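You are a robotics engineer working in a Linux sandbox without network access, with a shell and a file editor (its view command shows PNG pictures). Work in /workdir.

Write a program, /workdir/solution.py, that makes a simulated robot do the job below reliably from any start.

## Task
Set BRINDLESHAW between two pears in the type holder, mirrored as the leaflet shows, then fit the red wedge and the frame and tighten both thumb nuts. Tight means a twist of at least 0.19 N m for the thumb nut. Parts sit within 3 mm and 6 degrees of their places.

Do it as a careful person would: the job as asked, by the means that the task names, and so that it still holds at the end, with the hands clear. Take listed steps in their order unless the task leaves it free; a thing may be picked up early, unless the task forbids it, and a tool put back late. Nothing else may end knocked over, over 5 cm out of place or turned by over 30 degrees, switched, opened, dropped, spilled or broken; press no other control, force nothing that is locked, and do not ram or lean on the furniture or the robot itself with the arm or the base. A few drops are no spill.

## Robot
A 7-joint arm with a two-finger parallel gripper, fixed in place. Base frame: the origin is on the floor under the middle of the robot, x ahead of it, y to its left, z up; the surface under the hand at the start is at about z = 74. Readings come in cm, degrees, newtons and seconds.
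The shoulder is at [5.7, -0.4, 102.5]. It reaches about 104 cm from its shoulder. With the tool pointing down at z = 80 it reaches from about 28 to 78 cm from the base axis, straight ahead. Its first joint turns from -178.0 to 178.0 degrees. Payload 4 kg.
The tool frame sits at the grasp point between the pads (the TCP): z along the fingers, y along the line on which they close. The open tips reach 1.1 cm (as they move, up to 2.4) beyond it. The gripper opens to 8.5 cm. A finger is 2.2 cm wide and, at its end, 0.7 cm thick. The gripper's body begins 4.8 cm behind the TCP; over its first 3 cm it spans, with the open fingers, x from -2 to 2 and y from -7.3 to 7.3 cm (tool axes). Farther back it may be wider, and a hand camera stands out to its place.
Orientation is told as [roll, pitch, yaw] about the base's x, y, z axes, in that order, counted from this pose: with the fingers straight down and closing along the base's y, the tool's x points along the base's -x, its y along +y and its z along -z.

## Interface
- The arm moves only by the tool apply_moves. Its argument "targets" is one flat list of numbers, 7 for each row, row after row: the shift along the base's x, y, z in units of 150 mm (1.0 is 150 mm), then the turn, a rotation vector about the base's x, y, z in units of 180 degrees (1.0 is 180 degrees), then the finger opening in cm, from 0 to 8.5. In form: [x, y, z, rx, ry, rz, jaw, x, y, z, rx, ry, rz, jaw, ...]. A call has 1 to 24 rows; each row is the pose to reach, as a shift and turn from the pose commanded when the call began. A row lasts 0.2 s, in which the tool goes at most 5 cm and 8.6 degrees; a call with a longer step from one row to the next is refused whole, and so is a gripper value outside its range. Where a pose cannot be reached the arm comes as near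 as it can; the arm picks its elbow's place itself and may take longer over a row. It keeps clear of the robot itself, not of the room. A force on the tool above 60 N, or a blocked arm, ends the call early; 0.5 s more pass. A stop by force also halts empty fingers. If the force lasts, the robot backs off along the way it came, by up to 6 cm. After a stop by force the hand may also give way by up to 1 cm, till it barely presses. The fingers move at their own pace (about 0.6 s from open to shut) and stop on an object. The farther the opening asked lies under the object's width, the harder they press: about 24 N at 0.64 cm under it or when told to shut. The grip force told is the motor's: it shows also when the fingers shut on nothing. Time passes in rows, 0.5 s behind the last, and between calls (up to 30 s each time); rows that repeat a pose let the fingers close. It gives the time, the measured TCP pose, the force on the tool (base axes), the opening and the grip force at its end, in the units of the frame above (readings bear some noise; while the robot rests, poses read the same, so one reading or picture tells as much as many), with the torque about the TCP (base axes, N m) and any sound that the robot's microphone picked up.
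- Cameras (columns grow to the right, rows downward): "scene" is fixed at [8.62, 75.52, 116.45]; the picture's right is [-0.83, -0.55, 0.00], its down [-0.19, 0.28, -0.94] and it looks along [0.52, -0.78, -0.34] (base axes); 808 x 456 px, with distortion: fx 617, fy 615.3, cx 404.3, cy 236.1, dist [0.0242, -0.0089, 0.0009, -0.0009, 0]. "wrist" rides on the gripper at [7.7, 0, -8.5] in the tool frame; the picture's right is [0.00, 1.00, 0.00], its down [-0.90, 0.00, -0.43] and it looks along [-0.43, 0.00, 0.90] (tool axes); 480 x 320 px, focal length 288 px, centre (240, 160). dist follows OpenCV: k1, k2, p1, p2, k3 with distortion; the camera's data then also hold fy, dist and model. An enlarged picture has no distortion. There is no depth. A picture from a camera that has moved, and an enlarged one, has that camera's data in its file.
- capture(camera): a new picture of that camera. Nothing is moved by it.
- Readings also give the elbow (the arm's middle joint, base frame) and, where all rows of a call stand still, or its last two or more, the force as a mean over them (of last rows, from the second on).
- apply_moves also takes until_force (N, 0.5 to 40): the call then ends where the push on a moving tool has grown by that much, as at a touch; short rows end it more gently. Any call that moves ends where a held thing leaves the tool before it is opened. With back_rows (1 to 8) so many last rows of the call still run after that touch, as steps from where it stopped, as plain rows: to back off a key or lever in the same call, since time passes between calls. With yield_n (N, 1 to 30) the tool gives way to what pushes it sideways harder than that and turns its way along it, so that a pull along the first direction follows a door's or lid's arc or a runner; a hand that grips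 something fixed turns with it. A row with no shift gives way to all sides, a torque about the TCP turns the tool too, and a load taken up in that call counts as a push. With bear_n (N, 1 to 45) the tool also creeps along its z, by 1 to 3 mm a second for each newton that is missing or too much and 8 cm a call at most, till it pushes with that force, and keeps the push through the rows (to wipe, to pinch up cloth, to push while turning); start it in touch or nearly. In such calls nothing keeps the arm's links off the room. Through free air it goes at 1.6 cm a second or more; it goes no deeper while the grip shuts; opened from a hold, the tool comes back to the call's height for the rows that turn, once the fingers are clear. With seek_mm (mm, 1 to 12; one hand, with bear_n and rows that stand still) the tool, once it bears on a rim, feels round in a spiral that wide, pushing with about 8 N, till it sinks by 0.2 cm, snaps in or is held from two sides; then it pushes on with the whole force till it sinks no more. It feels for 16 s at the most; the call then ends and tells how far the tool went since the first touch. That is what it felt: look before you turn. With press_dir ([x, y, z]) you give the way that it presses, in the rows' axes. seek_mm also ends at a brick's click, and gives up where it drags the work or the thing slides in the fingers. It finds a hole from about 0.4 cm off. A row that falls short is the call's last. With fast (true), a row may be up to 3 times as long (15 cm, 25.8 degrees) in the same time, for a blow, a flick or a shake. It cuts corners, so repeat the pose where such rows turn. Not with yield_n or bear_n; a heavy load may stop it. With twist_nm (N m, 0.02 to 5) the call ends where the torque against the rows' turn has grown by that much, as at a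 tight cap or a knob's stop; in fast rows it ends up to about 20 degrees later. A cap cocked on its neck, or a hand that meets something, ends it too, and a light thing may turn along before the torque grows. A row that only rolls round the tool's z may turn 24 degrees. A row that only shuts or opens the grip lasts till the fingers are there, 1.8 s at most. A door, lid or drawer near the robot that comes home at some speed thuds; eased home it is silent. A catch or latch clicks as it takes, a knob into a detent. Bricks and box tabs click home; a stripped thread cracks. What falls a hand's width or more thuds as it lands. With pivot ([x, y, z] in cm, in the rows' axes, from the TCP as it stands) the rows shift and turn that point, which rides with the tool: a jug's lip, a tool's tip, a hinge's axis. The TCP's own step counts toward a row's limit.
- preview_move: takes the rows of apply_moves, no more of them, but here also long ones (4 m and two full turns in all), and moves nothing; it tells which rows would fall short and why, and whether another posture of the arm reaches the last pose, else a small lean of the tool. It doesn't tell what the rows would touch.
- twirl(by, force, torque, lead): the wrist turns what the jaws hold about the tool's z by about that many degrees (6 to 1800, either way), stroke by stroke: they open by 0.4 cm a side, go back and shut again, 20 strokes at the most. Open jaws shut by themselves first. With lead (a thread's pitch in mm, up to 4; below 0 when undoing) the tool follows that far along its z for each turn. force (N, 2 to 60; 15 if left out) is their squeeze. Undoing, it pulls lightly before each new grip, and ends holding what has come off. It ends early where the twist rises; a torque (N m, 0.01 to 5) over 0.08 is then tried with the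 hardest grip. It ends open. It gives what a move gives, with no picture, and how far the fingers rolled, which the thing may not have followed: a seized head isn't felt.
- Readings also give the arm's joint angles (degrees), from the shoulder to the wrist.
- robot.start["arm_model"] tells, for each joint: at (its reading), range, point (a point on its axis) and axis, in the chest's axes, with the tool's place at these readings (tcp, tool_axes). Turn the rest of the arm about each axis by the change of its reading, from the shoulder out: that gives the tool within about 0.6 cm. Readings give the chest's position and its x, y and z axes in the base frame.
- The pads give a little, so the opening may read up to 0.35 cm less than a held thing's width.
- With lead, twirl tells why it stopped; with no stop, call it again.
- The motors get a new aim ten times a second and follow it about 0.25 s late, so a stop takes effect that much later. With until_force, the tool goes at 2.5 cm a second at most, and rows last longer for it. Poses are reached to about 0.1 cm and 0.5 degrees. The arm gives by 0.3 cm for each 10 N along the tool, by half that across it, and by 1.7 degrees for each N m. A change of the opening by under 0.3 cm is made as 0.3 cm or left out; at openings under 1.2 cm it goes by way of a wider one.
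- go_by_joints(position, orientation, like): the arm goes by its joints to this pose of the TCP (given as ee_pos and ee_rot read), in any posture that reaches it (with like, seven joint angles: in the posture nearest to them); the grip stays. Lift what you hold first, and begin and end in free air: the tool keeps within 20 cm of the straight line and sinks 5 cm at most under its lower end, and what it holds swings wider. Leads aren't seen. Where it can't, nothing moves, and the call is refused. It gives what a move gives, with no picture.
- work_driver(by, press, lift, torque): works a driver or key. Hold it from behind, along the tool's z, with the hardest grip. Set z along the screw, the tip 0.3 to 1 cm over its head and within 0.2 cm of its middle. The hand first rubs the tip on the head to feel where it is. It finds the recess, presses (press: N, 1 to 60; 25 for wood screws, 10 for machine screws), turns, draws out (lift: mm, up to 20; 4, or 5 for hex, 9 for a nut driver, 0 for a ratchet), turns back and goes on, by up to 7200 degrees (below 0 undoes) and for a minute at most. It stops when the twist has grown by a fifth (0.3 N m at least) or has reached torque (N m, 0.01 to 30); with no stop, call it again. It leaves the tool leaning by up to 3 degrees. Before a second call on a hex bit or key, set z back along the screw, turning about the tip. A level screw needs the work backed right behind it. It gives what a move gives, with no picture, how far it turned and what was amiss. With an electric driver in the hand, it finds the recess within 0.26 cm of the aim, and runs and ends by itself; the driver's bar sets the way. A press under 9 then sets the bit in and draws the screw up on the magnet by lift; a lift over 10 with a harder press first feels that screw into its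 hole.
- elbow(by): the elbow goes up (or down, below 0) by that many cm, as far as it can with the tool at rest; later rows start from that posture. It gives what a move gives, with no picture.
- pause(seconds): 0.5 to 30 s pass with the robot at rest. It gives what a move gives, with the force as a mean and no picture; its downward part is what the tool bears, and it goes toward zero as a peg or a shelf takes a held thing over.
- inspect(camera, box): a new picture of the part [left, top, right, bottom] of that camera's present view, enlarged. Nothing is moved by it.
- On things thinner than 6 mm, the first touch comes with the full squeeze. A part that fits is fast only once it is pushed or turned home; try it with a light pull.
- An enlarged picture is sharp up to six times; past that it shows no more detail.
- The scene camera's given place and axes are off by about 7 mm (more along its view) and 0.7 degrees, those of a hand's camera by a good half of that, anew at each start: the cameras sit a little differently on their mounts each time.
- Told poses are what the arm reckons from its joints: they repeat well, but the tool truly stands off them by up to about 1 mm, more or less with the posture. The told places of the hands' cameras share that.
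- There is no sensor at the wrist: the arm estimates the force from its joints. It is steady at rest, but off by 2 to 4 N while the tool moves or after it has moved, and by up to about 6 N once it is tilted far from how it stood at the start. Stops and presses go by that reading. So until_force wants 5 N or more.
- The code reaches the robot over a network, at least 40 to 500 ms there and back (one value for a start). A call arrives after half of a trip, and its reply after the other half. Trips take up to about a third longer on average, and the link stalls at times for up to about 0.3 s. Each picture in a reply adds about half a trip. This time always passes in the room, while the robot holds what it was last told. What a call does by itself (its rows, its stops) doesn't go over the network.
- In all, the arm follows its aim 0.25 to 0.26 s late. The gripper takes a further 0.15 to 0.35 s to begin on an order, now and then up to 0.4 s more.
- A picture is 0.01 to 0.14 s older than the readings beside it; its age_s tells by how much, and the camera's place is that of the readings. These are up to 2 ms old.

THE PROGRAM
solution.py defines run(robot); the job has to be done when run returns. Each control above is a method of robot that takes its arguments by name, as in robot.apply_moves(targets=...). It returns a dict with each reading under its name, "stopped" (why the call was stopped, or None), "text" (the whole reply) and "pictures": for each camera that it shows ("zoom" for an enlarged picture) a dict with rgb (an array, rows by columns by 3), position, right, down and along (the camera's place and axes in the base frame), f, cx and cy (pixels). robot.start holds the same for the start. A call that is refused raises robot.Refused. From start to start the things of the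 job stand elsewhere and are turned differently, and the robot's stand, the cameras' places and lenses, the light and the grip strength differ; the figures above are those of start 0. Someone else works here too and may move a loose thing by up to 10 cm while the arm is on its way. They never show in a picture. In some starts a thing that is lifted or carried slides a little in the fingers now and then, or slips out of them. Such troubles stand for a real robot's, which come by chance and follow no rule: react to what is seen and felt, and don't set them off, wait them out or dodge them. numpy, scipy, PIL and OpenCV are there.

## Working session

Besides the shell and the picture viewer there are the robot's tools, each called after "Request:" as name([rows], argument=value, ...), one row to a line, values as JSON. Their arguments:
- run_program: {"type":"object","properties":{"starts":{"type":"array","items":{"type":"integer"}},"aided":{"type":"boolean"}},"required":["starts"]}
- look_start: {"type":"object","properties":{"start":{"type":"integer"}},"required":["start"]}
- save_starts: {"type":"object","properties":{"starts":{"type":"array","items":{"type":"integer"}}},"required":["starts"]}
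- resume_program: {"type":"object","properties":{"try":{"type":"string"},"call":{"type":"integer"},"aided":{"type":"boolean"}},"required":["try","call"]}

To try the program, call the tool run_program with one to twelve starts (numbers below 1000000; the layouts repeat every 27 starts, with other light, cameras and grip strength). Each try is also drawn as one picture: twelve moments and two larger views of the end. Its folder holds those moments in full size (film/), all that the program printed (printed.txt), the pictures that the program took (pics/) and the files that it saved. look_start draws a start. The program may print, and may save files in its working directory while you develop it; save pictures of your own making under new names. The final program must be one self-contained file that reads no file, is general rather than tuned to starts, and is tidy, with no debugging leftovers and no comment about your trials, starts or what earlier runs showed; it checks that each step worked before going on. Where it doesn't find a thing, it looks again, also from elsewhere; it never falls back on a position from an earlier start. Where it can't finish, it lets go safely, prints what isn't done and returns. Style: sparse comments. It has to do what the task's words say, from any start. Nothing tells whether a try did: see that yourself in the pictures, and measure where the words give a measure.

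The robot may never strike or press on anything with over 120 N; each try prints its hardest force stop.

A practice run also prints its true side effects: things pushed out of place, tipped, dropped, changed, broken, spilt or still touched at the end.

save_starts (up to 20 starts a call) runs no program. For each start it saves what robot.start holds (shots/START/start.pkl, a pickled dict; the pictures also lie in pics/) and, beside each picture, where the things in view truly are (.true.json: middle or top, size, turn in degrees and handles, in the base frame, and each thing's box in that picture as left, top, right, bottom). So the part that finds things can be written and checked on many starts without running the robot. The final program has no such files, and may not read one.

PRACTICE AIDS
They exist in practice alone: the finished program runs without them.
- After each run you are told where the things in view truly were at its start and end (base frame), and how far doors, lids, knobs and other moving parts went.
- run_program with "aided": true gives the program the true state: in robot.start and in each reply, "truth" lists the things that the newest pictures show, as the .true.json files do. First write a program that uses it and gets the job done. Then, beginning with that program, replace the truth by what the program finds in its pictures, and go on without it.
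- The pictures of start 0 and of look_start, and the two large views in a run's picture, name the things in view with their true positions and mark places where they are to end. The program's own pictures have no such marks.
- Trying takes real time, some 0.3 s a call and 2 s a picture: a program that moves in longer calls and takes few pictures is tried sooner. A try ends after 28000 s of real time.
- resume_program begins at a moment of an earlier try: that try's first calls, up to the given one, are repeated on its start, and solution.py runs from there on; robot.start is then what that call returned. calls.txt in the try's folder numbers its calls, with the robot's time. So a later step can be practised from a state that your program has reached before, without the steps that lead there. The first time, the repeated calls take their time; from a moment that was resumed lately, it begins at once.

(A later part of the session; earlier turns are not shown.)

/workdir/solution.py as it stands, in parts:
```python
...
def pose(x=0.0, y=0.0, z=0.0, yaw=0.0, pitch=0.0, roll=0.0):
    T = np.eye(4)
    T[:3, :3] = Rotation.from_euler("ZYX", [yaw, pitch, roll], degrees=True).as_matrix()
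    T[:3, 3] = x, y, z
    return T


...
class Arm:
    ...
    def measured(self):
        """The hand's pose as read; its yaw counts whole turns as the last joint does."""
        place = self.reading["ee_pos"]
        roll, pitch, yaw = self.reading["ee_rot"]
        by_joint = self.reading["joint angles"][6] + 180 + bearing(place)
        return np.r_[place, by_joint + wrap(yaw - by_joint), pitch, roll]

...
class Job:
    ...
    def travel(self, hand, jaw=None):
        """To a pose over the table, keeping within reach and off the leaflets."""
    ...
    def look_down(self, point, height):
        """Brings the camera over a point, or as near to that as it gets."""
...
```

```bash
cd /workdir && cat part1.py
```

```text
"""Sets a mirrored line of foil type, wedges it, fits the frame and tightens its nuts.

Units are cm and degrees. Poses are 4x4 matrices in the base frame. A part's origin is the
middle of its foot, with x along the line of type and z up. The hand's origin is the TCP, with
z up when the fingers point down, y along their closing line and the camera on the -x side.
"""
import cv2
import numpy as np
from scipy.ndimage import gaussian_filter1d
from scipy.optimize import least_squares
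from scipy.spatial.transform import Rotation

LINE = ["*", *"BRINDLESHAW", "*", "wedge"]  # from the holder's right end; * is a pear

PLATE_SIZE = (31.6, 4.6)
PLATE_HEIGHT = 2.6
SLOT_END = 10.45
SLOT_DEPTH = 0.6
WINDOW_SIZE = (20.92, 2.1)
STUD_PLACE = 14.0
STUD_HEIGHT = 1.5
TRAY_FLOOR = 0.4
TABLE_GUESS = 74.0

PAD_HALF = 1.1
CAMERA_TILT = 25.5
CAMERA_PLACE = (-7.69, 0.0, 8.42)
PICTURE_SIZE = np.array([480, 320])
FOCAL = 288.0

# Width of each sort, and the outline of its face as seen from above, in 0.01 mm.
#FACES#

BRIGHT = (0.5, 0.5, 0.0)
PALE = (0.0, 0.0, 1.0)
DARK = (0.0, 0.0, -1.0)
RED = (0.7, -1.4, 0.7)
BLUE = (-0.6, 0.0, 1.0)


class Trouble(Exception):
    """A step went wrong and may be tried again."""


class Stuck(Exception):
    """The job cannot go on."""


def pose(x=0.0, y=0.0, z=0.0, yaw=0.0, pitch=0.0, roll=0.0):
    T = np.eye(4)
    T[:3, :3] = Rotation.from_euler("ZYX", [yaw, pitch, roll], degrees=True).as_matrix()
    T[:3, 3] = x, y, z
    return T


def numbers(T):
    """x, y, z, yaw, pitch and roll of a pose."""
    yaw = np.arctan2(T[1, 0], T[0, 0])
    pitch = np.arctan2(-T[2, 0], np.hypot(T[0, 0], T[1, 0]))
    return np.r_[T[:3, 3], np.degrees([yaw, pitch, np.arctan2(T[2, 1], T[2, 2])])]


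def relative(A, B):
    return np.linalg.inv(A) @ B


def transform(T, points):
    return np.asarray(points, float) @ T[:3, :3].T + T[:3, 3]


def wrap(angle, period=360):
    return (angle + period / 2) % period - period / 2


def bearing(point):
    return np.degrees(np.arctan2(point[1], point[0]))


def heading(angle):
    return np.array([np.cos(np.radians(angle)), np.sin(np.radians(angle)), 0.0])


def apart(A, B):
    return np.linalg.norm(A[:2, 3] - B[:2, 3])


def lean(T):
    return np.degrees(np.arccos(np.clip(T[2, 2], -1, 1)))


def rectangle(length, width):
    return np.array([[-1, -1], [1, -1], [1, 1], [-1, 1]]) * [length / 2, width / 2]


def circle(radius, sides=40):
    return radius * np.array([heading(a)[:2] for a in np.arange(sides) * 360 / sides])


def raised(polygon, z):
    return np.c_[polygon, np.full(len(polygon), z)]


def segments(corners):
    return list(zip(corners, np.roll(corners, -1, axis=0)))


def edge_points(lines, colour, step):
    """Rows of point, direction and colour mix; the mix is higher to the left of each line."""
    rows = [np.zeros((0, 9))]
    for a, b in lines:
        length = np.linalg.norm(b - a)
        count = max(1, round(length / step))
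        points = a + (np.arange(count)[:, None] + 0.5) / count * (b - a)
        rows.append(np.c_[points, np.tile(np.r_[(b - a) / length, colour], (count, 1))])
    return np.vstack(rows)


class Part:
    """Size and visible edges of a part.

    tips is the fingertips' height over its foot, turn the angle after which it looks the same.
    """

    def __init__(self, name, size, tips, edges, turn=360):
        self.name, self.tips, self.top_edges, self.turn = name, tips, edges, turn
        self.width, self.depth, self.height = size

    def edges(self, view, T):
        return self.top_edges

    def face(self):
        """The part as seen when its neighbours hide all but its top."""
        return Part(self.name, (self.width, self.depth, self.height), 0, self.top_edges)

    def top(self, T):
        return transform(T, [0, 0, self.height])


class Block(Part):
    """A convex part, whose silhouette counts as well."""

    corners = colour = None

    def silhouette(self, view, T):
        pixels = view.project(transform(T, self.corners)).astype(np.float32)
        return segments(self.corners[cv2.convexHull(pixels, True, True, False)[:, 0]])


class Sort(Block):
    def __init__(self, name):
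        width, text = FACES[name]
        self.outline = [np.array([p.split(",") for p in loop.split()], float) / 1000
                     for loop in text.split("/")]
        lines = [line for loop in self.outline for line in segments(raised(loop, 2.3))]
        super().__init__(name, (width, 2.0, 2.3), 0.85, edge_points(lines, BRIGHT, 0.06),
                         180 if name in "HIO" else 360)
        self.corners = np.vstack([raised(rectangle(width, 2.0), z) for z in (0, 2.1)])

    def edges(self, view, T):
        foot = [(a, b) for a, b in self.silhouette(view, T) if a[2] == b[2] == 0]
        return np.vstack([self.top_edges, edge_points(foot, DARK, 0.08)])


class Wedge(Block):
    def __init__(self):
        self.corners = np.vstack([raised(rectangle(0.6, 1.75), 0), raised(rectangle(1.1, 1.94), 0.5),
                                  raised(rectangle(1.09, 1.98), 2.0)])
        top = edge_points(segments(self.corners[8:]), (1.3, -0.7, 0), 0.06)
        super().__init__("wedge", (1.1, 2.0, 2.0), 0.85, top, 180)

    def edges(self, view, T):
        outer = self.silhouette(view, T)
        known = {(*a, *b) for a, b in outer}
        inner = [(a, b) for a, b in segments(self.corners[8:]) if (*a, *b) not in known]
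        return np.vstack([edge_points(outer, RED, 0.06), edge_points(inner, (1, 0, 0), 0.06)])


def make_parts():
    parts = {name: Sort(name) for name in FACES}
    parts["wedge"] = Wedge()
    plate = segments(raised(rectangle(*PLATE_SIZE), 0))
    edges = np.vstack([edge_points(plate[::2], PALE, 0.25), edge_points(plate[1::2], PALE, 0.1)])
    parts["holder"] = Part("holder", (*PLATE_SIZE, 0), 0, edges, 180)
    outer = segments(raised(rectangle(*PLATE_SIZE), 0.6))
    window = segments(raised(rectangle(*WINDOW_SIZE)[::-1], 0.6))
    holes = [line for x in (-STUD_PLACE, STUD_PLACE)
             for line in segments(raised(circle(0.365, 20)[::-1] + [x, 0], 0.6))]
    edges = np.vstack([edge_points(outer[::2] + window[::2], BLUE, 0.25),
                       edge_points(outer[1::2] + window[1::2] + holes, BLUE, 0.1)])
    parts["frame"] = Part("frame", (*PLATE_SIZE, 0.6), 0.1, edges, 180)
    rings = segments(raised(circle(1.205, 72), 1.0)) + segments(raised(circle(0.33)[::-1], 1.0))
    parts["nut"] = Part("nut", (2.55, 2.55, 1.0), 0.25, edge_points(rings, BRIGHT, 1), 0)
    return parts


PARTS = make_parts()


def place_in_slot(index):
    """A piece's pose relative to the holder; the slot's play is shared out along the line."""
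    widths = [PARTS[name].width for name in LINE[:index + 1]]
    play = 0.2 if LINE[index] == "wedge" else 0.07 + 0.006 * index
    return pose(SLOT_END - sum(widths) + widths[-1] / 2 - play, 0, -SLOT_DEPTH)


def line_of_faces():
    rows = []
    for index, name in enumerate(LINE[:-1]):
        edges = PARTS[name].top_edges[::2]
        rows.append(np.c_[transform(place_in_slot(index), edges[:, :3]), edges[:, 3:]])
    return Part("line", (2 * SLOT_END, 2.0, 1.7), 0, np.vstack(rows))


class View:
    """A hand-camera picture. mount is the camera's true pose relative to its told one."""

    def __init__(self, picture, mount, tint=1.0):
        self.rgb = np.float32(picture["rgb"]) / np.float32(tint)
        self.focal = picture["f"]
        self.centre = np.array([picture["cx"], picture["cy"]]) - 0.5
        self.told = np.eye(4)
        axes = np.array([picture["right"], picture["down"], picture["along"]]).T
        self.told[:3, :3] = Rotation.from_matrix(axes).as_matrix()
        self.told[:3, 3] = picture["position"]
        self.pose = self.told @ mount

    def project(self, points):
        local = (points - self.pose[:3, 3]) @ self.pose[:3, :3]
        return self.focal * local[..., :2] / np.maximum(local[..., 2:], 0.1) + self.centre

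    def on_plane(self, pixels, z):
        rays = np.c_[(np.asarray(pixels) - self.centre) / self.focal, np.ones(len(pixels))]
        rays = rays @ self.pose[:3, :3].T
        return self.pose[:3, 3] + rays * (z - self.pose[2, 3]) / np.minimum(rays[:, 2:], -0.2)

    def sample(self, pixels, rgb=None):
        """Colours at these pixels; NaN outside the picture."""
        pixels = pixels.astype(np.float32)
        return cv2.remap(self.rgb if rgb is None else rgb, pixels[..., 0], pixels[..., 1],
                         cv2.INTER_LINEAR, borderValue=(np.nan,) * 3)


class Plan:
    """A picture redrawn as a map of one level plane."""

    def __init__(self, view, z, cell):
        corners = view.on_plane(rectangle(*PICTURE_SIZE) + PICTURE_SIZE / 2, z)
        self.z, self.cell, self.origin = z, cell, corners.min(0)[:2]
        columns, rows = (np.ptp(corners, axis=0)[:2] / cell).astype(int) + 1
        grid = self.points(np.stack(np.meshgrid(np.arange(columns), np.arange(rows)), -1))
        shrink = cell * view.focal / np.linalg.norm(corners.mean(0) - view.pose[:3, 3])
        smooth = cv2.GaussianBlur(view.rgb, (0, 0), 0.4 * shrink) if shrink > 1.5 else None
        rgb = view.sample(view.project(grid), smooth)
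        self.seen = np.isfinite(rgb[..., 0])
        self.rgb = np.nan_to_num(rgb)

    def points(self, cells):
        xy = self.origin + np.asarray(cells, float) * self.cell
        return np.concatenate([xy, np.full(xy.shape[:-1] + (1,), self.z)], -1)

    def mix(self, colour):
        return self.rgb @ np.float32(colour)

    def disc(self, diameter):
        return cv2.getStructuringElement(cv2.MORPH_ELLIPSE, (int(diameter / self.cell) | 1,) * 2)

    def boxes(self, mask):
        """Middle, yaw of the long side, length and width of each blob."""
        found = []
        for contour in cv2.findContours(mask.astype(np.uint8), cv2.RETR_EXTERNAL,
                                        cv2.CHAIN_APPROX_SIMPLE)[0]:
            middle, (a, b), angle = cv2.minAreaRect(contour)
            found.append((self.points(middle), angle if a > b else angle + 90,
                          (max(a, b) + 1) * self.cell, (min(a, b) + 1) * self.cell))
        return found


class Match:
    """Where a picture shows the edges of a part, looked for within reach of pose T."""

    def __init__(self, view, part, T, reach):
        edges = part.edges(view, T)
        points = transform(T, edges[:, :3])
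        pixels = view.project(points)
        along = view.project(points + 0.01 * edges[:, 3:6] @ T[:3, :3].T) - pixels
        normals = np.c_[-along[:, 1], along[:, 0]]
        normals /= np.linalg.norm(normals, axis=1, keepdims=True) + 1e-9
        scale = view.focal / np.linalg.norm(points - view.pose[:3, 3], axis=1)
        inside = ((pixels > 4) & (pixels < PICTURE_SIZE - 5)).all(1)
        span = max(3, int(reach * np.median(scale[inside]))) if inside.any() else 3
        steps = np.arange(-span, span + 0.1, 0.5)
        colours = view.sample(pixels[:, None] + steps[:, None] * normals[:, None])
        profile = (colours * edges[:, None, 6:]).sum(-1)
        fall = np.nan_to_num(-2 * gaussian_filter1d(profile, 1.8, 1, order=1, mode="nearest"))
        peaks = (fall[:, 1:-1] >= fall[:, :-2]) & (fall[:, 1:-1] > fall[:, 2:])
        best = (peaks * fall[:, 1:-1] * (1 - 0.5 * (steps[1:-1] / span) ** 2)).argmax(1)
        rows = np.arange(len(edges))
        before, peak, after = (fall[rows, best + k] for k in range(3))
        offset = steps[best + 1] + 0.25 * (before - after) / np.minimum(before - 2 * peak + after,
                                                                        -1e-6)
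        good = inside & peaks[rows, best] & (peak > 4)
        self.view, self.visible = view, inside.sum()
        self.points, self.normals, self.scale = edges[good, :3], normals[good], scale[good]
        self.pixels = pixels[good] + offset[good, None] * self.normals

    def errors(self, T, spread=0.0):
        """Distances from the edges seen, in cm. spread is how far, in pixels, they bleed out."""
        off = self.view.project(transform(T, self.points)) - self.pixels
        return ((off * self.normals).sum(1) + spread) / self.scale


def agreement(matches, T, spread, tolerance=0.02):
    """The share of the part's edges in view that lie where pose T puts them."""
    close = sum((np.abs(m.errors(T, spread)) < np.maximum(tolerance, 0.8 / m.scale)).sum()
                for m in matches)
    return close / max(20, sum(m.visible for m in matches))


def solve(errors, x, scale):
    """Robust least squares for unknowns that are about 1 in size and likely near 0."""
    for _ in range(6):
        now = errors(x)
        slope = np.stack([(errors(x + 1e-3 * e) - now) / 1e-3 for e in np.eye(len(x))], 1)
        weighted = slope.T / (scale ** 2 + now ** 2)
        x = x - np.linalg.solve(weighted @ slope + np.eye(len(x)), weighted @ now + x)
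    return x


def fit(views, part, guess, slack, reach):
    """The pose near guess that suits the pictures best, and how well it does.

    slack tells how far x, y, z, yaw, pitch and roll may be off.
    """
    x, T = np.zeros(7), guess
    reaches = [reach]
    while reaches[-1] > 0.07:
        reaches.append(0.6 * reaches[-1])
    for reach in reaches + reaches[-1:]:
        matches = [Match(view, part, T, reach) for view in views]

        def errors(x):
            moved = guess @ pose(*x[:6] * slack)
            return np.concatenate([m.errors(moved, 0.3 * x[6]) for m in matches])

        x = solve(errors, x, max(0.012, 0.25 * reach))
        T = guess @ pose(*x[:6] * slack)
    return T, agreement(matches, T, 0.3 * x[6])


def calibrate(views, holder):
    """The camera's true mount and the holder's pose, from views of the holder."""
    slack = np.array([0.5, 0.5, 0.5, 0.6, 0.6, 0.6, 1, 1, 1, 2, 0.3])
    x = np.zeros(len(slack))

    def apply(x):
        values = x * slack
        mount = pose(*values[:6])
        for view in views:
            view.pose = view.told @ mount
        return mount, holder @ pose(*values[6:10]), values[10]

    for reach in (1.0, 0.7, 0.5, 0.3, 0.15, 0.1):
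        T = apply(x)[1]
        matches = [Match(view, PARTS["holder"], T, reach) for view in views]

        def errors(x):
            state = apply(x)[1:]
            return np.concatenate([m.errors(*state) for m in matches])

        x = solve(errors, x, 0.25 * reach)
    mount, T, spread = apply(x)
    return mount, T, agreement(matches, T, spread, 0.06)


class Reader:
    """Tells sorts by their faces, at any turn."""

    CELL, HALF, PLAY = 0.07, 19, 4

    def __init__(self):
        side, fine = 2 * self.HALF + 1, 4
        self.labels, faces, masks = [], [], []

        def draw(loops, yaw):
            canvas = np.zeros((side * fine,) * 2, np.uint8)
            turn = pose(yaw=yaw)[:2, :2].T * fine / self.CELL
            cv2.fillPoly(canvas, [np.round(loop @ turn + (side * fine - 1) / 2).astype(np.int32)
                                  for loop in loops], 255)
            return cv2.resize(canvas, (side, side), interpolation=cv2.INTER_AREA) / 255

        for name in FACES:
            part = PARTS[name]
            for yaw in range(0, part.turn, 5):
                mask = draw([rectangle(part.width - 0.1, 1.8)], yaw).ravel() > 0.5
                face = cv2.GaussianBlur(draw(part.outline, yaw), (0, 0), 0.7).ravel()
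                face = (face - face[mask].mean()) * mask
                self.labels.append((name, yaw))
                faces.append(face / np.linalg.norm(face))
                masks.append(mask)
        self.faces, self.masks = np.float32(faces).T, np.float32(masks).T

    def read(self, plan, light, middle):
        """Name, pose and likeness of the face about this point."""
        cell = (middle[:2] - plan.origin) / plan.cell
        side = 2 * self.HALF + 1
        patch = cv2.getRectSubPix(light, (side + 2 * self.PLAY,) * 2, tuple(cell))
        windows = np.lib.stride_tricks.sliding_window_view(patch - patch.mean(), (side, side))
        windows = windows.reshape(-1, side * side)
        spread = windows ** 2 @ self.masks - (windows @ self.masks) ** 2 / self.masks.sum(0)
        likeness = windows @ self.faces / np.sqrt(np.maximum(spread, 0) + 1e4)
        window, label = np.unravel_index(likeness.argmax(), likeness.shape)
        row, column = divmod(window, 2 * self.PLAY + 1)
        x, y, z = plan.points(cell + [column - self.PLAY, row - self.PLAY])
        name, yaw = self.labels[label]
        return name, pose(x, y, z - PARTS[name].height, yaw), float(likeness.max())

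    def find(self, view, floor):
        plan = Plan(view, floor + PARTS["*"].height, self.CELL)
        light = plan.mix(BRIGHT)
        strokes = cv2.morphologyEx(light, cv2.MORPH_TOPHAT, plan.disc(1.6))
        near = cv2.dilate(strokes, plan.disc(1.0))
        red, green, blue = np.moveaxis(plan.rgb, -1, 0)
        yellow = (blue < 0.92 * light) & (green > 0.82 * red)
        found = [self.read(plan, light, middle) for middle, _, length, _
                 in plan.boxes((strokes > np.maximum(40, 0.6 * near)) & yellow)
                 if 1.0 < length < 2.8]
        return [sighting for sighting in found if sighting[2] > 0.85]


def find_wedges(view, floor):
    plan = Plan(view, floor + 1.5, 0.07)
    red = cv2.GaussianBlur(plan.mix(RED), (0, 0), 1)
    return [("wedge", pose(*middle[:2], floor, yaw + 90), 0.8)
            for middle, yaw, length, width in plan.boxes(red > max(25, 0.45 * red.max()))
            if 1.5 < length < 4 and 0.7 < width < 3]


def find_nuts(view, floor):
    nut = PARTS["nut"]
    plan = Plan(view, floor + nut.height, 0.07)
    radius = np.hypot(*np.mgrid[-23:24, -23:24]) * plan.cell
    ring = cv2.GaussianBlur(np.float32((radius > 0.33) & (radius < 1.23)), (0, 0), 1)
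    likeness = cv2.matchTemplate(plan.mix(PALE), ring, cv2.TM_CCOEFF_NORMED)
    best = cv2.dilate(likeness, plan.disc(2))
    return [("nut", pose(*plan.points([column + 23, row + 23])[:2], floor),
             float(likeness[row, column]))
            for row, column in np.argwhere((likeness > 0.8) & (likeness == best))]


def find_bars(view, name, z):
    """The holder's plate, on its brown base, or the blue frame."""
    part = PARTS[name]
    plan = Plan(view, z + part.height, 0.12)
    image = cv2.GaussianBlur(plan.mix(BLUE) if name == "frame" else plan.rgb.min(-1), (0, 0), 1)
    low, high = np.percentile(image[plan.seen], [40, 99])
    aside, warmth = (1.7, -1) if name == "frame" else (2.9, 1)
    probes = np.array([[[x, y, part.height] for x in range(-14, 15) for y in (-aside, aside)]])
    found = []
    for share in (0.35, 0.55, 0.75):
        for middle, yaw, length, width in plan.boxes(image > low + share * (high - low)):
            if abs(length - part.width) < 3 and 3.5 < width < 7:
                T, quality = fit([view], part, pose(*middle[:2], z, yaw), (1, 1, 1, 2, 0, 0), 1.0)
                red, _, blue = view.sample(view.project(transform(T, probes)))[0].T
                coloured = np.mean(warmth * (red - blue) > 0.15 * (red + blue)) > 0.5
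                if coloured and quality > 0.5 and abs(T[2, 3] - z) < 2:
                    found.append((name, T, quality))
    return sorted(found, key=lambda s: -s[2])[:1]


def clutter(view, middle, points):
    """The share of these points that do not look like the bare ground round middle."""
    ring = middle + raised(np.vstack([circle(radius) for radius in (2.5, 3.5, 4.5)]), 0)
    ground, colours = (np.log(view.sample(view.project(p[None]))[0] + 5) for p in (ring, points))
    return np.mean(np.abs(colours - np.nanmedian(ground, axis=0)).max(1) > 0.6)


def right_way_up(view, part, T):
    """Of a nearly symmetric face's two turns, the one that suits its outline better."""
    face, results = part.face(), []
    for yaw in (0, 180):
        turned = fit([view], face, T @ pose(yaw=yaw), (0.2, 0.2, 0.2, 3, 0.5, 0.5), 0.1)[0]
        errors = Match(view, face, turned, 0.08).errors(turned)
        results.append((np.minimum(np.abs(errors - np.median(errors)), 0.02).mean(), yaw))
    print('DBG way up', np.array(results)[:, 0] * 1000)  #DBG
    return T @ pose(yaw=min(results)[1])


def tip_reach(opening):
    """How far the fingertips stand beyond the TCP."""
    return np.sqrt(5.7 ** 2 - (opening / 2 - 0.6) ** 2) - 3.28


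class Arm:
    """Straight moves of the hand. aim holds its commanded x, y, z, yaw, pitch and roll."""

    def __init__(self, robot):
        self.robot, self.reading = robot, robot.start
        self.jaw = float(np.clip(self.reading["width"], 0, 8.5))
        self.mount, self.tint = np.eye(4), np.ones(3)
        self.aim = self.measured()
        model = robot.start["arm_model"]
        joints = np.array(model["point"])
        self.shoulder = np.array(self.reading["chest position"]) + [*joints[0, :2], joints[1, 2]]
        self.upper, self.fore = np.linalg.norm(np.diff(joints[[1, 3, 5]], axis=0), axis=1)
        self.wrist = np.linalg.norm(joints[5] - model["tcp"])

    def reaches(self, T):
        """Whether the hand gets there with the elbow up and the wrist not bent too far."""
        wrist = transform(T, [0, 0, self.wrist]) - self.shoulder
        distance = np.linalg.norm(wrist)
        if not 26 < distance < self.upper + self.fore - 1.2:
            return False
        out = wrist / distance
        up = np.array([0, 0, 1]) - out[2] * out
        along = (self.fore ** 2 - self.upper ** 2 + distance ** 2) / (2 * distance)
        forearm = along * out - np.sqrt(self.fore ** 2 - along ** 2) * up / np.linalg.norm(up)
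        return forearm @ T[:3, 2] < 0.42 * self.fore

    def measured(self):
        """The hand's pose as read; its yaw counts whole turns as the last joint does."""
        place = self.reading["ee_pos"]
        roll, pitch, yaw = self.reading["ee_rot"]
        by_joint = self.reading["joint angles"][6] + 180 + bearing(place)
        return np.r_[place, by_joint + wrap(yaw - by_joint), pitch, roll]

    def hand(self):
        return pose(*self.aim)

    def camera(self):
        axes = np.array([[0, 1, 0, 0], [1, 0, 0, 0], [0, 0, -1, 0], [0, 0, 0, 1]])
        return self.hand() @ pose(*CAMERA_PLACE, pitch=-CAMERA_TILT) @ axes @ self.mount

    def follow(self, path, jaw=None, **options):
        """Runs through these aims. False if a touch, a loss or the arm's reach ended it."""
        self.jaw = self.jaw if jaw is None else float(np.clip(jaw, 0, 8.5))
        for first in range(0, len(path), 20):
            start, rows = self.hand(), []
            for aim in path[first:first + 20]:
                turn = Rotation.from_matrix(pose(*aim)[:3, :3] @ start[:3, :3].T)
                rows += [*(aim[:3] - start[:3, 3]) / 15, *turn.as_rotvec() / np.pi, self.jaw]
            self.reading = self.robot.apply_moves(targets=[float(v) for v in rows], **options)
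            now = self.measured()
            now[3] = aim[3] + wrap(now[3] - aim[3])
            if self.reading["stopped"] or "out of reach" in self.reading["text"]:
                self.aim = now
                return False
            self.aim = aim.copy()
        return True

    def go(self, goal, jaw=None, step=4.0, rest=1, **options):
        change = goal - self.aim
        count = int(max(np.linalg.norm(change[:3]) / step, np.abs(change[3:]).sum() / 8.3)) + 1
        path = [self.aim + change * (k + 1) / count for k in range(count)]
        return self.follow(path + path[-1:] * rest, jaw, **options)

    def adjust(self, T, **options):
        """To pose T, turning the short way."""
        goal = numbers(T)
        goal[3] = self.aim[3] + wrap(goal[3] - self.aim[3])
        return self.go(goal, **options)

    def shift(self, offset, **options):
        return self.go(self.aim + np.r_[offset, 0, 0, 0], **options)

    def set_jaw(self, opening):
        self.follow([self.aim] * 5, opening)
        return self.reading["width"]

    def twirl(self, **options):
        """Screws on with the fingers. True if the twist rose to the torque asked."""
        self.reading = self.robot.twirl(**options)
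        self.aim, self.jaw = self.measured(), self.reading["width"]
        print('DBG twirl', options, self.reading['fingers rolled'], self.reading['stopped'], self.aim)  #DBG
        return "torque" in (self.reading["stopped"] or "")

    def picture(self, point=None, span=None):
        """The whole view, or one enlarged about a point so as to be span cm high."""
        if point is None:
            return View(self.robot.capture(camera="wrist")["pictures"]["wrist"], self.mount, self.tint)
        x, y, depth = transform(np.linalg.inv(self.camera()), point)
        half = PICTURE_SIZE / 2 * np.clip(span * FOCAL / depth / PICTURE_SIZE[1], 1 / 6, 0.95)
        middle = np.clip(PICTURE_SIZE / 2 + FOCAL * np.array([x, y]) / depth,
                         half, PICTURE_SIZE - half)
        return self.enlarged([*middle - half, *middle + half])

    def enlarged(self, box):
        reply = self.robot.inspect(camera="wrist", box=[float(v) for v in box])
        return View(reply["pictures"]["zoom"], self.mount, self.tint)


def unwound(T):
    """The numbers of a hand pose, with the yaw that the last joint allows."""
    aim = numbers(T)
    middle = bearing(aim) + 180
    aim[3] = middle + wrap(aim[3] - middle)
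    return aim


def lifted(T, height):
    return pose(z=height) @ T


def camera_above(point, height):
    """The hand pose that puts the camera straight over a point, fingers on the robot's side."""
    hand = pose(*point[:2], point[2] + height, bearing(point) + 180, CAMERA_TILT)
    return hand @ pose(*-np.array(CAMERA_PLACE))
```

```bash
cd /workdir && cat runs/019_start4/log.txt | cut -c1-400 | (head -4; echo ...; tail -40); ls runs/019_start4; ls runs/019_start4/pics | tail -5; cat build.py; cat resume.py; cat tmp/off.py
```

```text
calibrated 12 0.9976284584980237
holder [ 56.54   0.01  76.59 -90.01  -0.     0.  ] [-0.26 -0.3  -0.09 -0.35 -0.14  0.37] [0.94 1.   1.06] horizon [200. 200. 200. 200. 200. 200.  89.  87.  87.  87.  86.  82.  83.  85.  88. 200. 200. 200. 200. 200.]
seen nut(15,-24) nut(18,-25) nut(15,-27) nut(18,-27) nut(53,-31) nut(50,-30) nut(15,-30) nut(18,-31) nut(51,-32) nut(54,-37) nut(64,-40) nut(60,-40) nut(66,-45) nut(26,-12) nut(28,-14) nut(26,-14) nut(26,-16) nut(29,-17) nut(26,-18) nut(26,-20) nut(26,-22) wedge(48,-30) *(49,-38) L(53,-34) R(56,-29) T(52,-26) nut(44,-24) nut(41,-25) nut(47,-25) nut(47,-27) nut(44,-27) nut(41,-28) nut(47,-30) nut(4
crowding [0.1 0.1 0.1 0.1 0.1 0.1 0.1 0.1]
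...
held * [-0.05  0.05 -0.07 -0.37 -0.45  0.03] 1.05 tight 1.0  437.1
 bring 2.9 True [-0.   -0.03  2.88  0.13 -0.25 -0.07] [-0.5, 0.1, -0.7]
 bring 1.0 True [ 0.01  0.03  0.93  0.13 -0.25 -0.07] [-0.7, -0.5, 0.6]
 bring 0.15 True [ 0.02  0.01  0.13  0.13 -0.25 -0.07] [-1.1, -0.1, 0.2]
 bring 0.15 True [-0.04  0.02  0.11  0.13 -0.25 -0.07] [-0.8, 0.1, -0.1]
 bring -0.5 False [-0.03  0.02 -0.1   0.13 -0.25 -0.07] [-0.6, -0.9, 1.3]
set * [-0.02 -0.01  0.    0.21 -0.    0.  ] 1.0
crowding [0.1 0.1 0.1 0.1 0.1 0.1 0.1]
examine wedge [ 48.33 -30.33  74.56 -37.34  -0.     0.  ] 1.0
crowding [0.1 0.1 0.1 0.1 0.1 0.1 0.1]
gripped wedge 2.01 45.4 True [ 47.82 -29.94  77.82 142.66   0.     0.  ] [-1.1, -1.7, 2.5] 461.0
held wedge [-0.07 -0.03 -0.1  -0.11  1.26  0.01] 0.87 tight 0.82  466.0
 bring 2.9 True [ 0.06 -0.05  2.91  0.09 -0.14 -0.19] [-1.3, -0.9, -0.7]
 bring 1.0 True [ 0.03 -0.01  0.97  0.09 -0.14 -0.29] [-1.0, -0.8, 0.9]
 bring 0.15 True [ 0.04 -0.04  0.16  0.09 -0.14 -0.29] [-2.6, -1.2, 1.6]
 bring 0.15 True [ 0.04 -0.01  0.19  0.09 -0.14 -0.19] [-2.4, -1.5, 1.9]
 bring -0.5 False [ 0.04 -0.03  0.11  0.09 -0.14 -0.29] [-2.5, -0.4, 1.7]
set wedge [ 0.02  0.01  0.   -1.09 -0.    0.  ] 0.69
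crowding [0 0]
examine frame [ 68.91   1.08  75.43 -90.69  -0.     0.  ] 0.93
crowding [0 0]
gripped frame 4.6 44.1 True [ 68.96   4.58  77.69 269.31   0.     0.  ] [-0.4, -0.3, 1.3] 490.7
held frame [-0.02 -0.01  0.01 -0.26 -0.33 -0.03] 0.98 tight 0.93  493.9
 bring 2.0 True [ 0.03 -0.02  1.94 -0.05 -0.03 -0.23] [-1.4, -0.7, -2.1]
line [-0.    0.03  0.   -0.   -0.    0.  ] 0.7765726681127982
held frame [ 0.03  0.02 -0.02  0.17  0.27 -0.12] 0.94 tight 0.89  495.7
frame off [ 0.03 -0.02  1.98  0.17  0.27 -0.12]
 bring 2.0 True [ 0.04  0.01  1.99 -0.39 -0.06 -0.06] [-1.9, -0.6, -1.4]
line [ 0.01  0.04  0.   -0.   -0.    0.  ] 0.7883369330453563
held frame [-0.01  0.07  0.02 -0.31 -0.07 -0.11] 0.94 tight 0.89  496.9
frame off [-0.01  0.06  2.02 -0.31 -0.07 -0.11]
 bring 2.0 True [-0.   -0.05  1.93 -0.2  -0.03 -0.16] [-0.3, -1.8, -0.3]
line [-0.01  0.02  0.   -0.   -0.    0.  ] 0.7952069716775599
held frame [-0.04 -0.09 -0.05  0.18  0.07  0.1 ] 0.95 tight 0.9  498.1
frame off [-0.04 -0.07  1.95  0.18  0.07  0.1 ]
 bring 2.0 True [ 0.01 -0.04  1.95 -0.02  0.04 -0.06] [-0.2, -1.6, -1.2]
line [-0.01  0.03  0.   -0.   -0.    0.  ] 0.8021505376344086
held frame [ 0.05  0.01 -0.01  0.18  0.11 -0.08] 0.93 tight 0.88  499.3
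frame off [ 0.05 -0.    1.99  0.18  0.11 -0.08]
 bring -0.4 False [ 0.03  0.04 -0.05  0.06  0.15 -0.25] [-1.1, -1.4, 0.5]
calls.txt
film
film.png
log.txt
pics
printed.txt
solution.py
state.pkl
374_zoom.png
376_zoom.json
376_zoom.png
382_zoom.json
382_zoom.png
import sys,re
final='--final' in sys.argv
s=''.join(open(f).read() for f in ('part1.py','part2.py')).replace('#FACES#\n',open('faces.txt').read())
if final:
    s=''.join(l for l in s.splitlines(True) if not l.rstrip().endswith('#DBG'))
else:
    s=s.replace("print('DBG ","dbg('")
    s+='''

def dbg(*a):
    with open('log.txt','a') as f: print(*a,file=f)
'''
open('solution.py','w').write(s)
# usage: resume.py run body.py  -> solution.py that restores the Job state of that run and runs body(job)
import sys,pickle,base64,subprocess
subprocess.run(['python3','build.py','part1.py','part2.py'])
S=open(f'runs/{sys.argv[1]}/state.pkl','rb').read()
s=open('solution.py').read()
s+=f'''

{open(sys.argv[2]).read()}

def run(robot):
    import pickle,base64
    np.set_printoptions(precision=2, suppress=True, linewidth=200)
    S=pickle.loads(base64.b64decode({base64.b64encode(S)!r}))
    robot.start.setdefault('arm_model',S['start']['arm_model'])
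    job=Job(robot)
    job.holder,job.arm.mount,job.horizon,job.sightings,job.arm.tint=S['holder'],S['mount'],S['horizon'],S['sightings'],S['tint']
    job.table=job.holder[2,3]-PLATE_HEIGHT
    body(job)
'''
open('solution.py','w').write(s)
import sys,glob,json,re; sys.path.insert(0,'.')
from solution import *
np.set_printoptions(precision=2,suppress=True,linewidth=170)
def pics(run):
    out=[]
    for f in sorted(glob.glob(f'runs/{run}/pics/*.png'),key=lambda f:int(f.split('/')[-1].split('_')[0])):
        if f.split('/')[-1].startswith('000'): continue
        d=json.load(open(f[:-4]+'.json')); d['rgb']=cv2.imread(f)[:,:,::-1]; d['file']=f; out.append(d)
    return out
def truth(st):
    T=json.load(open(f'shots/{st%27}/pics/000_scene.true.json'))['things']
    nm=lambda n: n[7].upper() if n.startswith('letter') else '*' if n[0]=='p' else n.split()[-1]
    return [(nm(t['name']),np.array(t['centre']),t['yaw']) for t in T]
import pickle
def pic(run,n):
    f=glob.glob(f'runs/{run}/pics/{n:03d}_*.png')[0]
    d=json.load(open(f[:-4]+'.json')); d['rgb']=cv2.imread(f)[:,:,::-1]; return d
def overlay(view,part,T,scale=2,gain=1,reach=0.15):
    im=cv2.resize(np.clip(view.rgb[:,:,::-1]*gain,0,255).astype(np.uint8),None,fx=scale,fy=scale,interpolation=cv2.INTER_CUBIC)
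    for p in view.project(transform(T,part.edges(view,T)[:,:3])):
        cv2.circle(im,tuple(np.round(((p+.5)*scale-.5)*16).astype(int)),20,(0,255,0),-1,cv2.LINE_AA,4)
    for p in Match(view,part,T,reach).pixels:
        cv2.circle(im,tuple(np.round(((p+.5)*scale-.5)*16).astype(int)),16,(255,255,0),-1,cv2.LINE_AA,4)
    return im
```

```bash
cd /workdir && cat runs/019_start2/calls.txt | sed -n 95,200p | cut -c1-220
```

```text
95 130.2 s apply_moves
96 132.0 s apply_moves
97 134.0 s apply_moves
98 135.6 s apply_moves
99 137.4 s apply_moves
100 137.4 s inspect
101 138.9 s apply_moves
102 140.5 s apply_moves
103 142.4 s apply_moves
104 143.6 s apply_moves
105 147.2 s apply_moves
106 147.2 s inspect
107 149.7 s apply_moves
108 152.1 s apply_moves
109 153.9 s apply_moves
110 155.3 s apply_moves
111 157.1 s apply_moves
112 157.1 s inspect
113 159.1 s apply_moves
114 159.2 s inspect
115 160.4 s apply_moves
116 162.2 s apply_moves
117 164.2 s apply_moves
118 165.8 s apply_moves
119 169.4 s apply_moves
120 169.5 s inspect
121 171.0 s apply_moves
122 172.5 s apply_moves
123 174.3 s apply_moves
124 175.7 s apply_moves
125 177.2 s apply_moves
126 179.0 s apply_moves
127 180.6 s apply_moves
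128 180.7 s inspect
129 184.1 s apply_moves
130 184.2 s inspect
131 189.2 s apply_moves
132 190.5 s apply_moves
133 190.6 s inspect
134 191.8 s apply_moves
135 193.5 s apply_moves
136 195.5 s apply_moves
137 197.1 s apply_moves
138 200.1 s apply_moves
139 200.2 s inspect
140 201.7 s apply_moves
141 203.2 s apply_moves
142 205.0 s apply_moves
143 206.4 s apply_moves
144 207.9 s apply_moves
145 209.9 s apply_moves
146 211.5 s apply_moves
147 211.6 s inspect
148 216.2 s apply_moves
149 217.0 s apply_moves
150 217.1 s inspect
151 221.7 s apply_moves
152 221.8 s inspect
153 222.9 s apply_moves
154 224.7 s apply_moves
155 226.7 s apply_moves
156 228.2 s apply_moves
157 230.4 s apply_moves
158 230.5 s inspect
159 232.0 s apply_moves
160 233.5 s apply_moves
161 235.4 s apply_moves
162 236.5 s apply_moves
163 240.1 s apply_moves
164 240.2 s inspect
165 242.7 s apply_moves
166 245.1 s apply_moves
167 247.0 s apply_moves
168 248.4 s apply_moves
169 250.2 s apply_moves
170 250.2 s inspect
171 252.1 s apply_moves
172 252.2 s inspect
173 253.5 s apply_moves
174 255.3 s apply_moves
175 257.3 s apply_moves
176 258.9 s apply_moves
177 262.5 s apply_moves
178 262.5 s inspect
179 264.0 s apply_moves
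180 265.6 s apply_moves
181 267.6 s apply_moves
182 269.1 s apply_moves
183 270.9 s apply_moves
184 272.9 s apply_moves
185 274.5 s apply_moves
186 274.6 s inspect
187 277.8 s apply_moves
188 277.9 s inspect
189 280.6 s apply_moves
190 280.7 s inspect
191 282.3 s apply_moves
192 284.1 s apply_moves
193 286.1 s apply_moves
194 287.7 s apply_moves
195 290.7 s apply_moves
196 290.7 s inspect
197 292.2 s apply_moves
198 293.7 s apply_moves
199 295.6 s apply_moves
200 296.8 s apply_moves
```

```bash
cd /workdir && grep -n -E " (31[0-9]|32[0-5])\.[0-9] s" runs/019_start2/calls.txt; python3 - <<'E'
import pickle
S=pickle.load(open('runs/019_start2/state.pkl','rb'))
print(S['start']['arm_model'])
print(S['start']['joint angles'])
E
ls runs/019_start2/film
```

```text
207:207 310.2 s apply_moves
208:208 310.3 s inspect
209:209 312.1 s apply_moves
210:210 312.2 s inspect
211:211 313.5 s apply_moves
212:212 315.3 s apply_moves
213:213 317.3 s apply_moves
214:214 318.9 s apply_moves
215:215 321.9 s apply_moves
216:216 322.9 s apply_moves
217:217 325.5 s apply_moves
218:218 325.6 s inspect
{'at': [-43.82, 33.71, -81.7, 79.73, 33.5, 93.84, 146.3], 'range': [[-175.0, 175.0], [-126.0, 126.0], [-175.0, 175.0], [2.0, 145.0], [-175.0, 175.0], [-117.0, 117.0], [-175.0, 175.0]], 'point': [[6.0, 0.0, -12.84], [5.63, -0.39, 0.0], [13.61, -8.93, 17.5], [21.72, -16.59, 35.35], [38.72, -4.65, 37.15], [47.51, 1.21, 37.89], [47.55, 1.23, 21.14]], 'axis': [[0.0, 0.0, 1.0], [0.6924, 0.7215, 0.0], [-0.4004, 0.3843, -0.8319], [-0.4939, 0.6741, 0.5492], [-0.8308, -0.5522, -0.0695], [-0.5534, 0.8329, -0.0016], [-0.003, 0.0, 1.0]], 'slides': [False, False, False, False, False, False, False], 'tcp': [47.6, 1.23, 6.94], 'tool_axes': [[-1.0, 0.0017, -0.003], [0.0017, 1.0, 0.0], [0.003, 0.0, -1.0]]}
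[-43.8, 33.7, -81.7, 79.7, 33.5, 93.8, 146.3]
00_0s.png
01_24s.png
02_49s.png
03_71s.png
04_94s.png
05_120s.png
06_152s.png
07_189s.png
08_235s.png
09_278s.png
10_347s.png
11_409s.png
```

View /workdir/runs/019_start2/film.png

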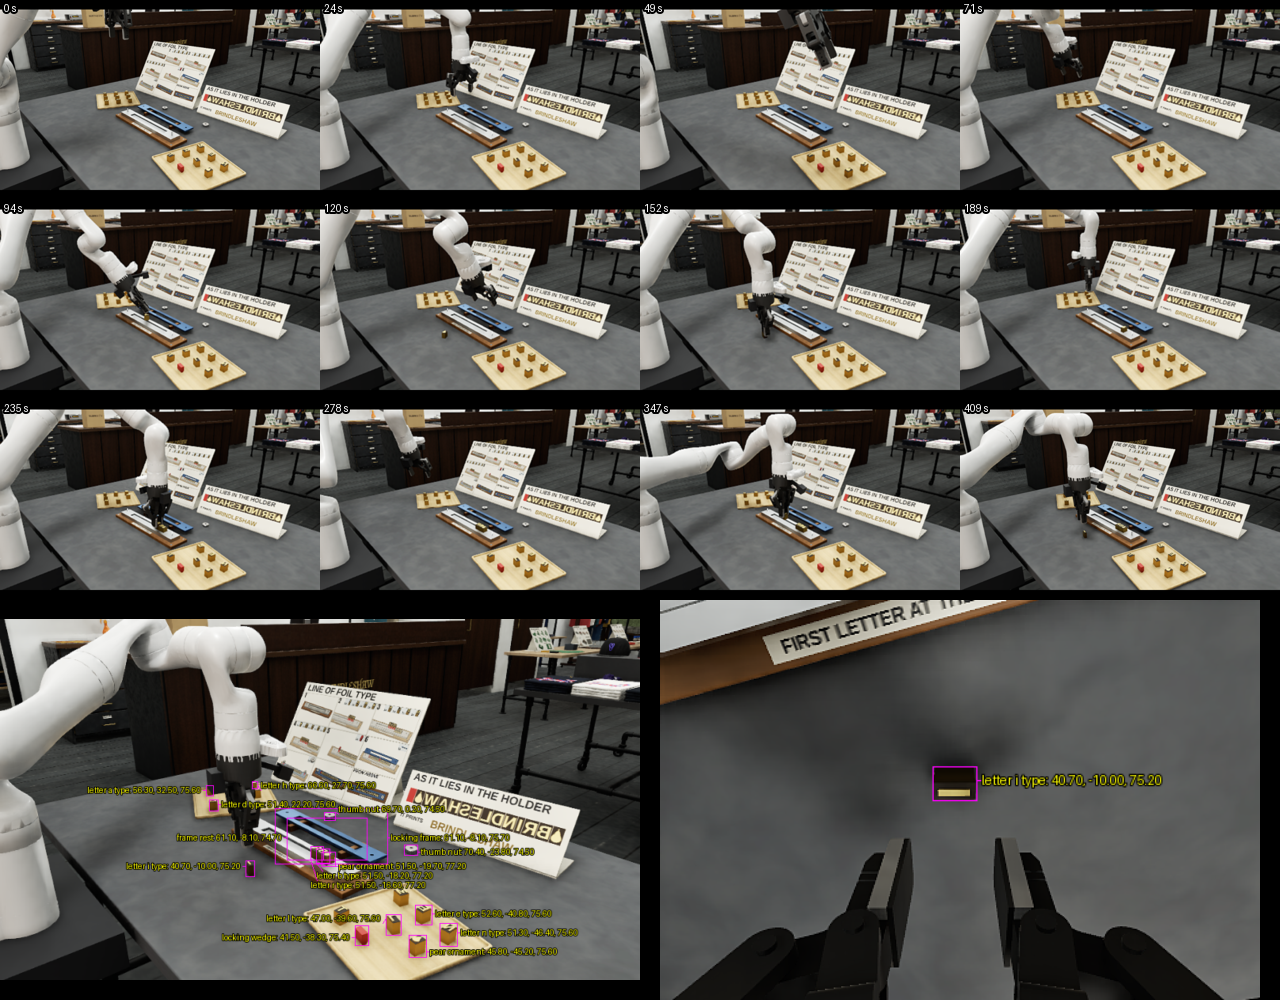

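```bash
cd /workdir && python3 - <<'E'
import pickle,numpy as np
np.set_printoptions(precision=0,suppress=True,linewidth=200)
for s in range(29):
    S=pickle.load(open(f'shots/{s}/start.pkl','rb'))
    print(s,np.array(S['joint angles']),np.array(S['ee_pos']),np.array(S['ee_rot']),np.array(S['elbow']))
E
```

```text
0 [ -39.   14.    4.   84.   -1.   82. -136.] [ 37. -28. 108.] [0. 0. 0.] [ 14.  -7. 143.]
1 [ -19.   13.   22.   82.   -5.   86. -139.] [ 39. -24. 110.] [0. 0. 0.] [ 15.  -4. 143.]
2 [-44.  34. -82.  80.  34.  94. 146.] [ 48.   1. 109.] [ 0. -0. -0.] [ 22. -17. 138.]
3 [-29.  35. -52.  81.  28.  77. 156.] [54.  1. 99.] [0. 0. 0.] [ 26. -12. 137.]
4 [-21.  24. -62.  88.  21.  81. 138.] [ 44.  15. 106.] [0. 0. 0.] [ 21.  -7. 141.]
5 [  2.  16. -32.  85.   8.  82. 145.] [ 42.  18. 108.] [ 0.  0. -0.] [ 17.  -0. 143.]
6 [ -50.   16.    1.   90.   -0.   74. -129.] [ 33. -32. 103.] [0. 0. 0.] [ 13.  -9. 143.]
7 [-34.  26. -64.  93.  24.  77. 146.] [ 45.   7. 103.] [0. 0. 0.] [ 20. -11. 141.]
8 [  25.   30.   45.   84.  -22.   75. -158.] [54. -2. 99.] [ 0. -0.  0.] [ 26.   8. 139.]
9 [ 51.  16.  -1.  94.   0.  69. 128.] [ 31.  33. 101.] [ 0.  0. -0.] [ 14.   9. 143.]
10 [ 49.  16.  -2.  88.   1.  76. 129.] [ 32.  32. 104.] [-0.  0.  0.] [ 14.   8. 143.]
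11 [-40.  24. -63.  90.  22.  80. 154.] [ 46.   3. 105.] [0. 0. 0.] [ 18. -11. 141.]
12 [   5.   28.   42.   78.  -19.   81. -143.] [ 52. -17. 103.] [0. 0. 0.] [ 26.   1. 139.]
13 [-36.  24. -64.  89.  22.  81. 150.] [ 46.   6. 105.] [ 0.  0. -0.] [ 19. -10. 141.]
14 [ 19.  15. -22.  81.   5.  86. 140.] [ 40.  23. 110.] [0. 0. 0.] [ 16.   3. 143.]
15 [ -18.   27.   29.   75.  -13.   81. -134.] [ 46. -28. 104.] [ 0. -0.  0.] [ 24.  -7. 140.]
16 [ -11.   19.   34.   78.  -10.   86. -136.] [ 42. -25. 109.] [-0.  0. -0.] [ 20.  -3. 142.]
17 [  -4.   12.   19.   86.   -4.   82. -157.] [ 44. -13. 108.] [-0.  0.  0.] [ 15.  -1. 143.]
18 [123. -43.  86.  96.  43.  88. 139.] [ 46.  -2. 102.] [-0.  0. -0.] [ 22. -23. 134.]
19 [ 34.  14. -10.  81.   2.  85. 137.] [ 37.  27. 110.] [ 0.  0. -0.] [ 15.   5. 143.]
20 [ -17.   27.   30.   75.  -13.   81. -134.] [ 46. -28. 104.] [0. 0. 0.] [ 24.  -6. 140.]
21 [ -4.  20. -40.  88.  13.  76. 143.] [ 44.  17. 104.] [0. 0. 0.] [ 20.  -2. 142.]
22 [  -3.   29.   37.   82.  -18.   75. -139.] [ 50. -21. 100.] [0. 0. 0.] [ 27.  -2. 139.]
23 [-40.  25. -64.  92.  23.  78. 153.] [ 46.   3. 104.] [0. 0. 0.] [ 19. -12. 141.]
24 [ -15.   28.   27.   80.  -13.   75. -137.] [ 48. -26. 100.] [0. 0. 0.] [ 25.  -6. 140.]
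25 [  10.   23.   46.   88.  -17.   77. -141.] [ 47. -16. 102.] [0. 0. 0.] [ 23.   2. 141.]
26 [   1.   22.   38.   82.  -14.   80. -143.] [ 47. -19. 105.] [0. 0. 0.] [ 22.  -0. 141.]
27 [  18.   23.   50.   85.  -18.   81. -147.] [ 49. -12. 105.] [-0.  0. -0.] [ 22.   4. 141.]
28 [-34.  25. -65.  89.  22.  80. 148.] [ 45.   7. 105.] [0. 0. 0.] [ 20. -10. 141.]
```

```bash
cd /workdir && python3 build.py && cat >> solution.py <<'E'

def run(robot):
    np.set_printoptions(precision=1, suppress=True, linewidth=200)
    job=Job(robot); arm=job.arm
    def show(t): print(t, np.array(arm.reading['joint angles']), np.array(arm.reading['elbow']), arm.measured(), arm.reading['time_s'])
    show('start')
    try:
        arm.reading=robot.go_by_joints(position=[45,0,106],orientation=[0,0,180],like=[0,15,0,85,0,80,0])
        print(arm.reading['text'])
    except robot.Refused as e: print('refused',e)
    arm.aim=arm.measured(); show('gbj')
    for k in range(2):
      for p,yaw in (([55,28],300),([51,-15],270),([48,-35],80),([51,-10],90),([41,-10],165),([70,30],100)):
        job.look_down(np.r_[p,74],26); 
        job.travel(pose(*p,84,yaw)); show(str(p))
    arm.reading=robot.elbow(by=20); show('elbow'); print(arm.reading['text'])
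E
```

```text
(no output)
```

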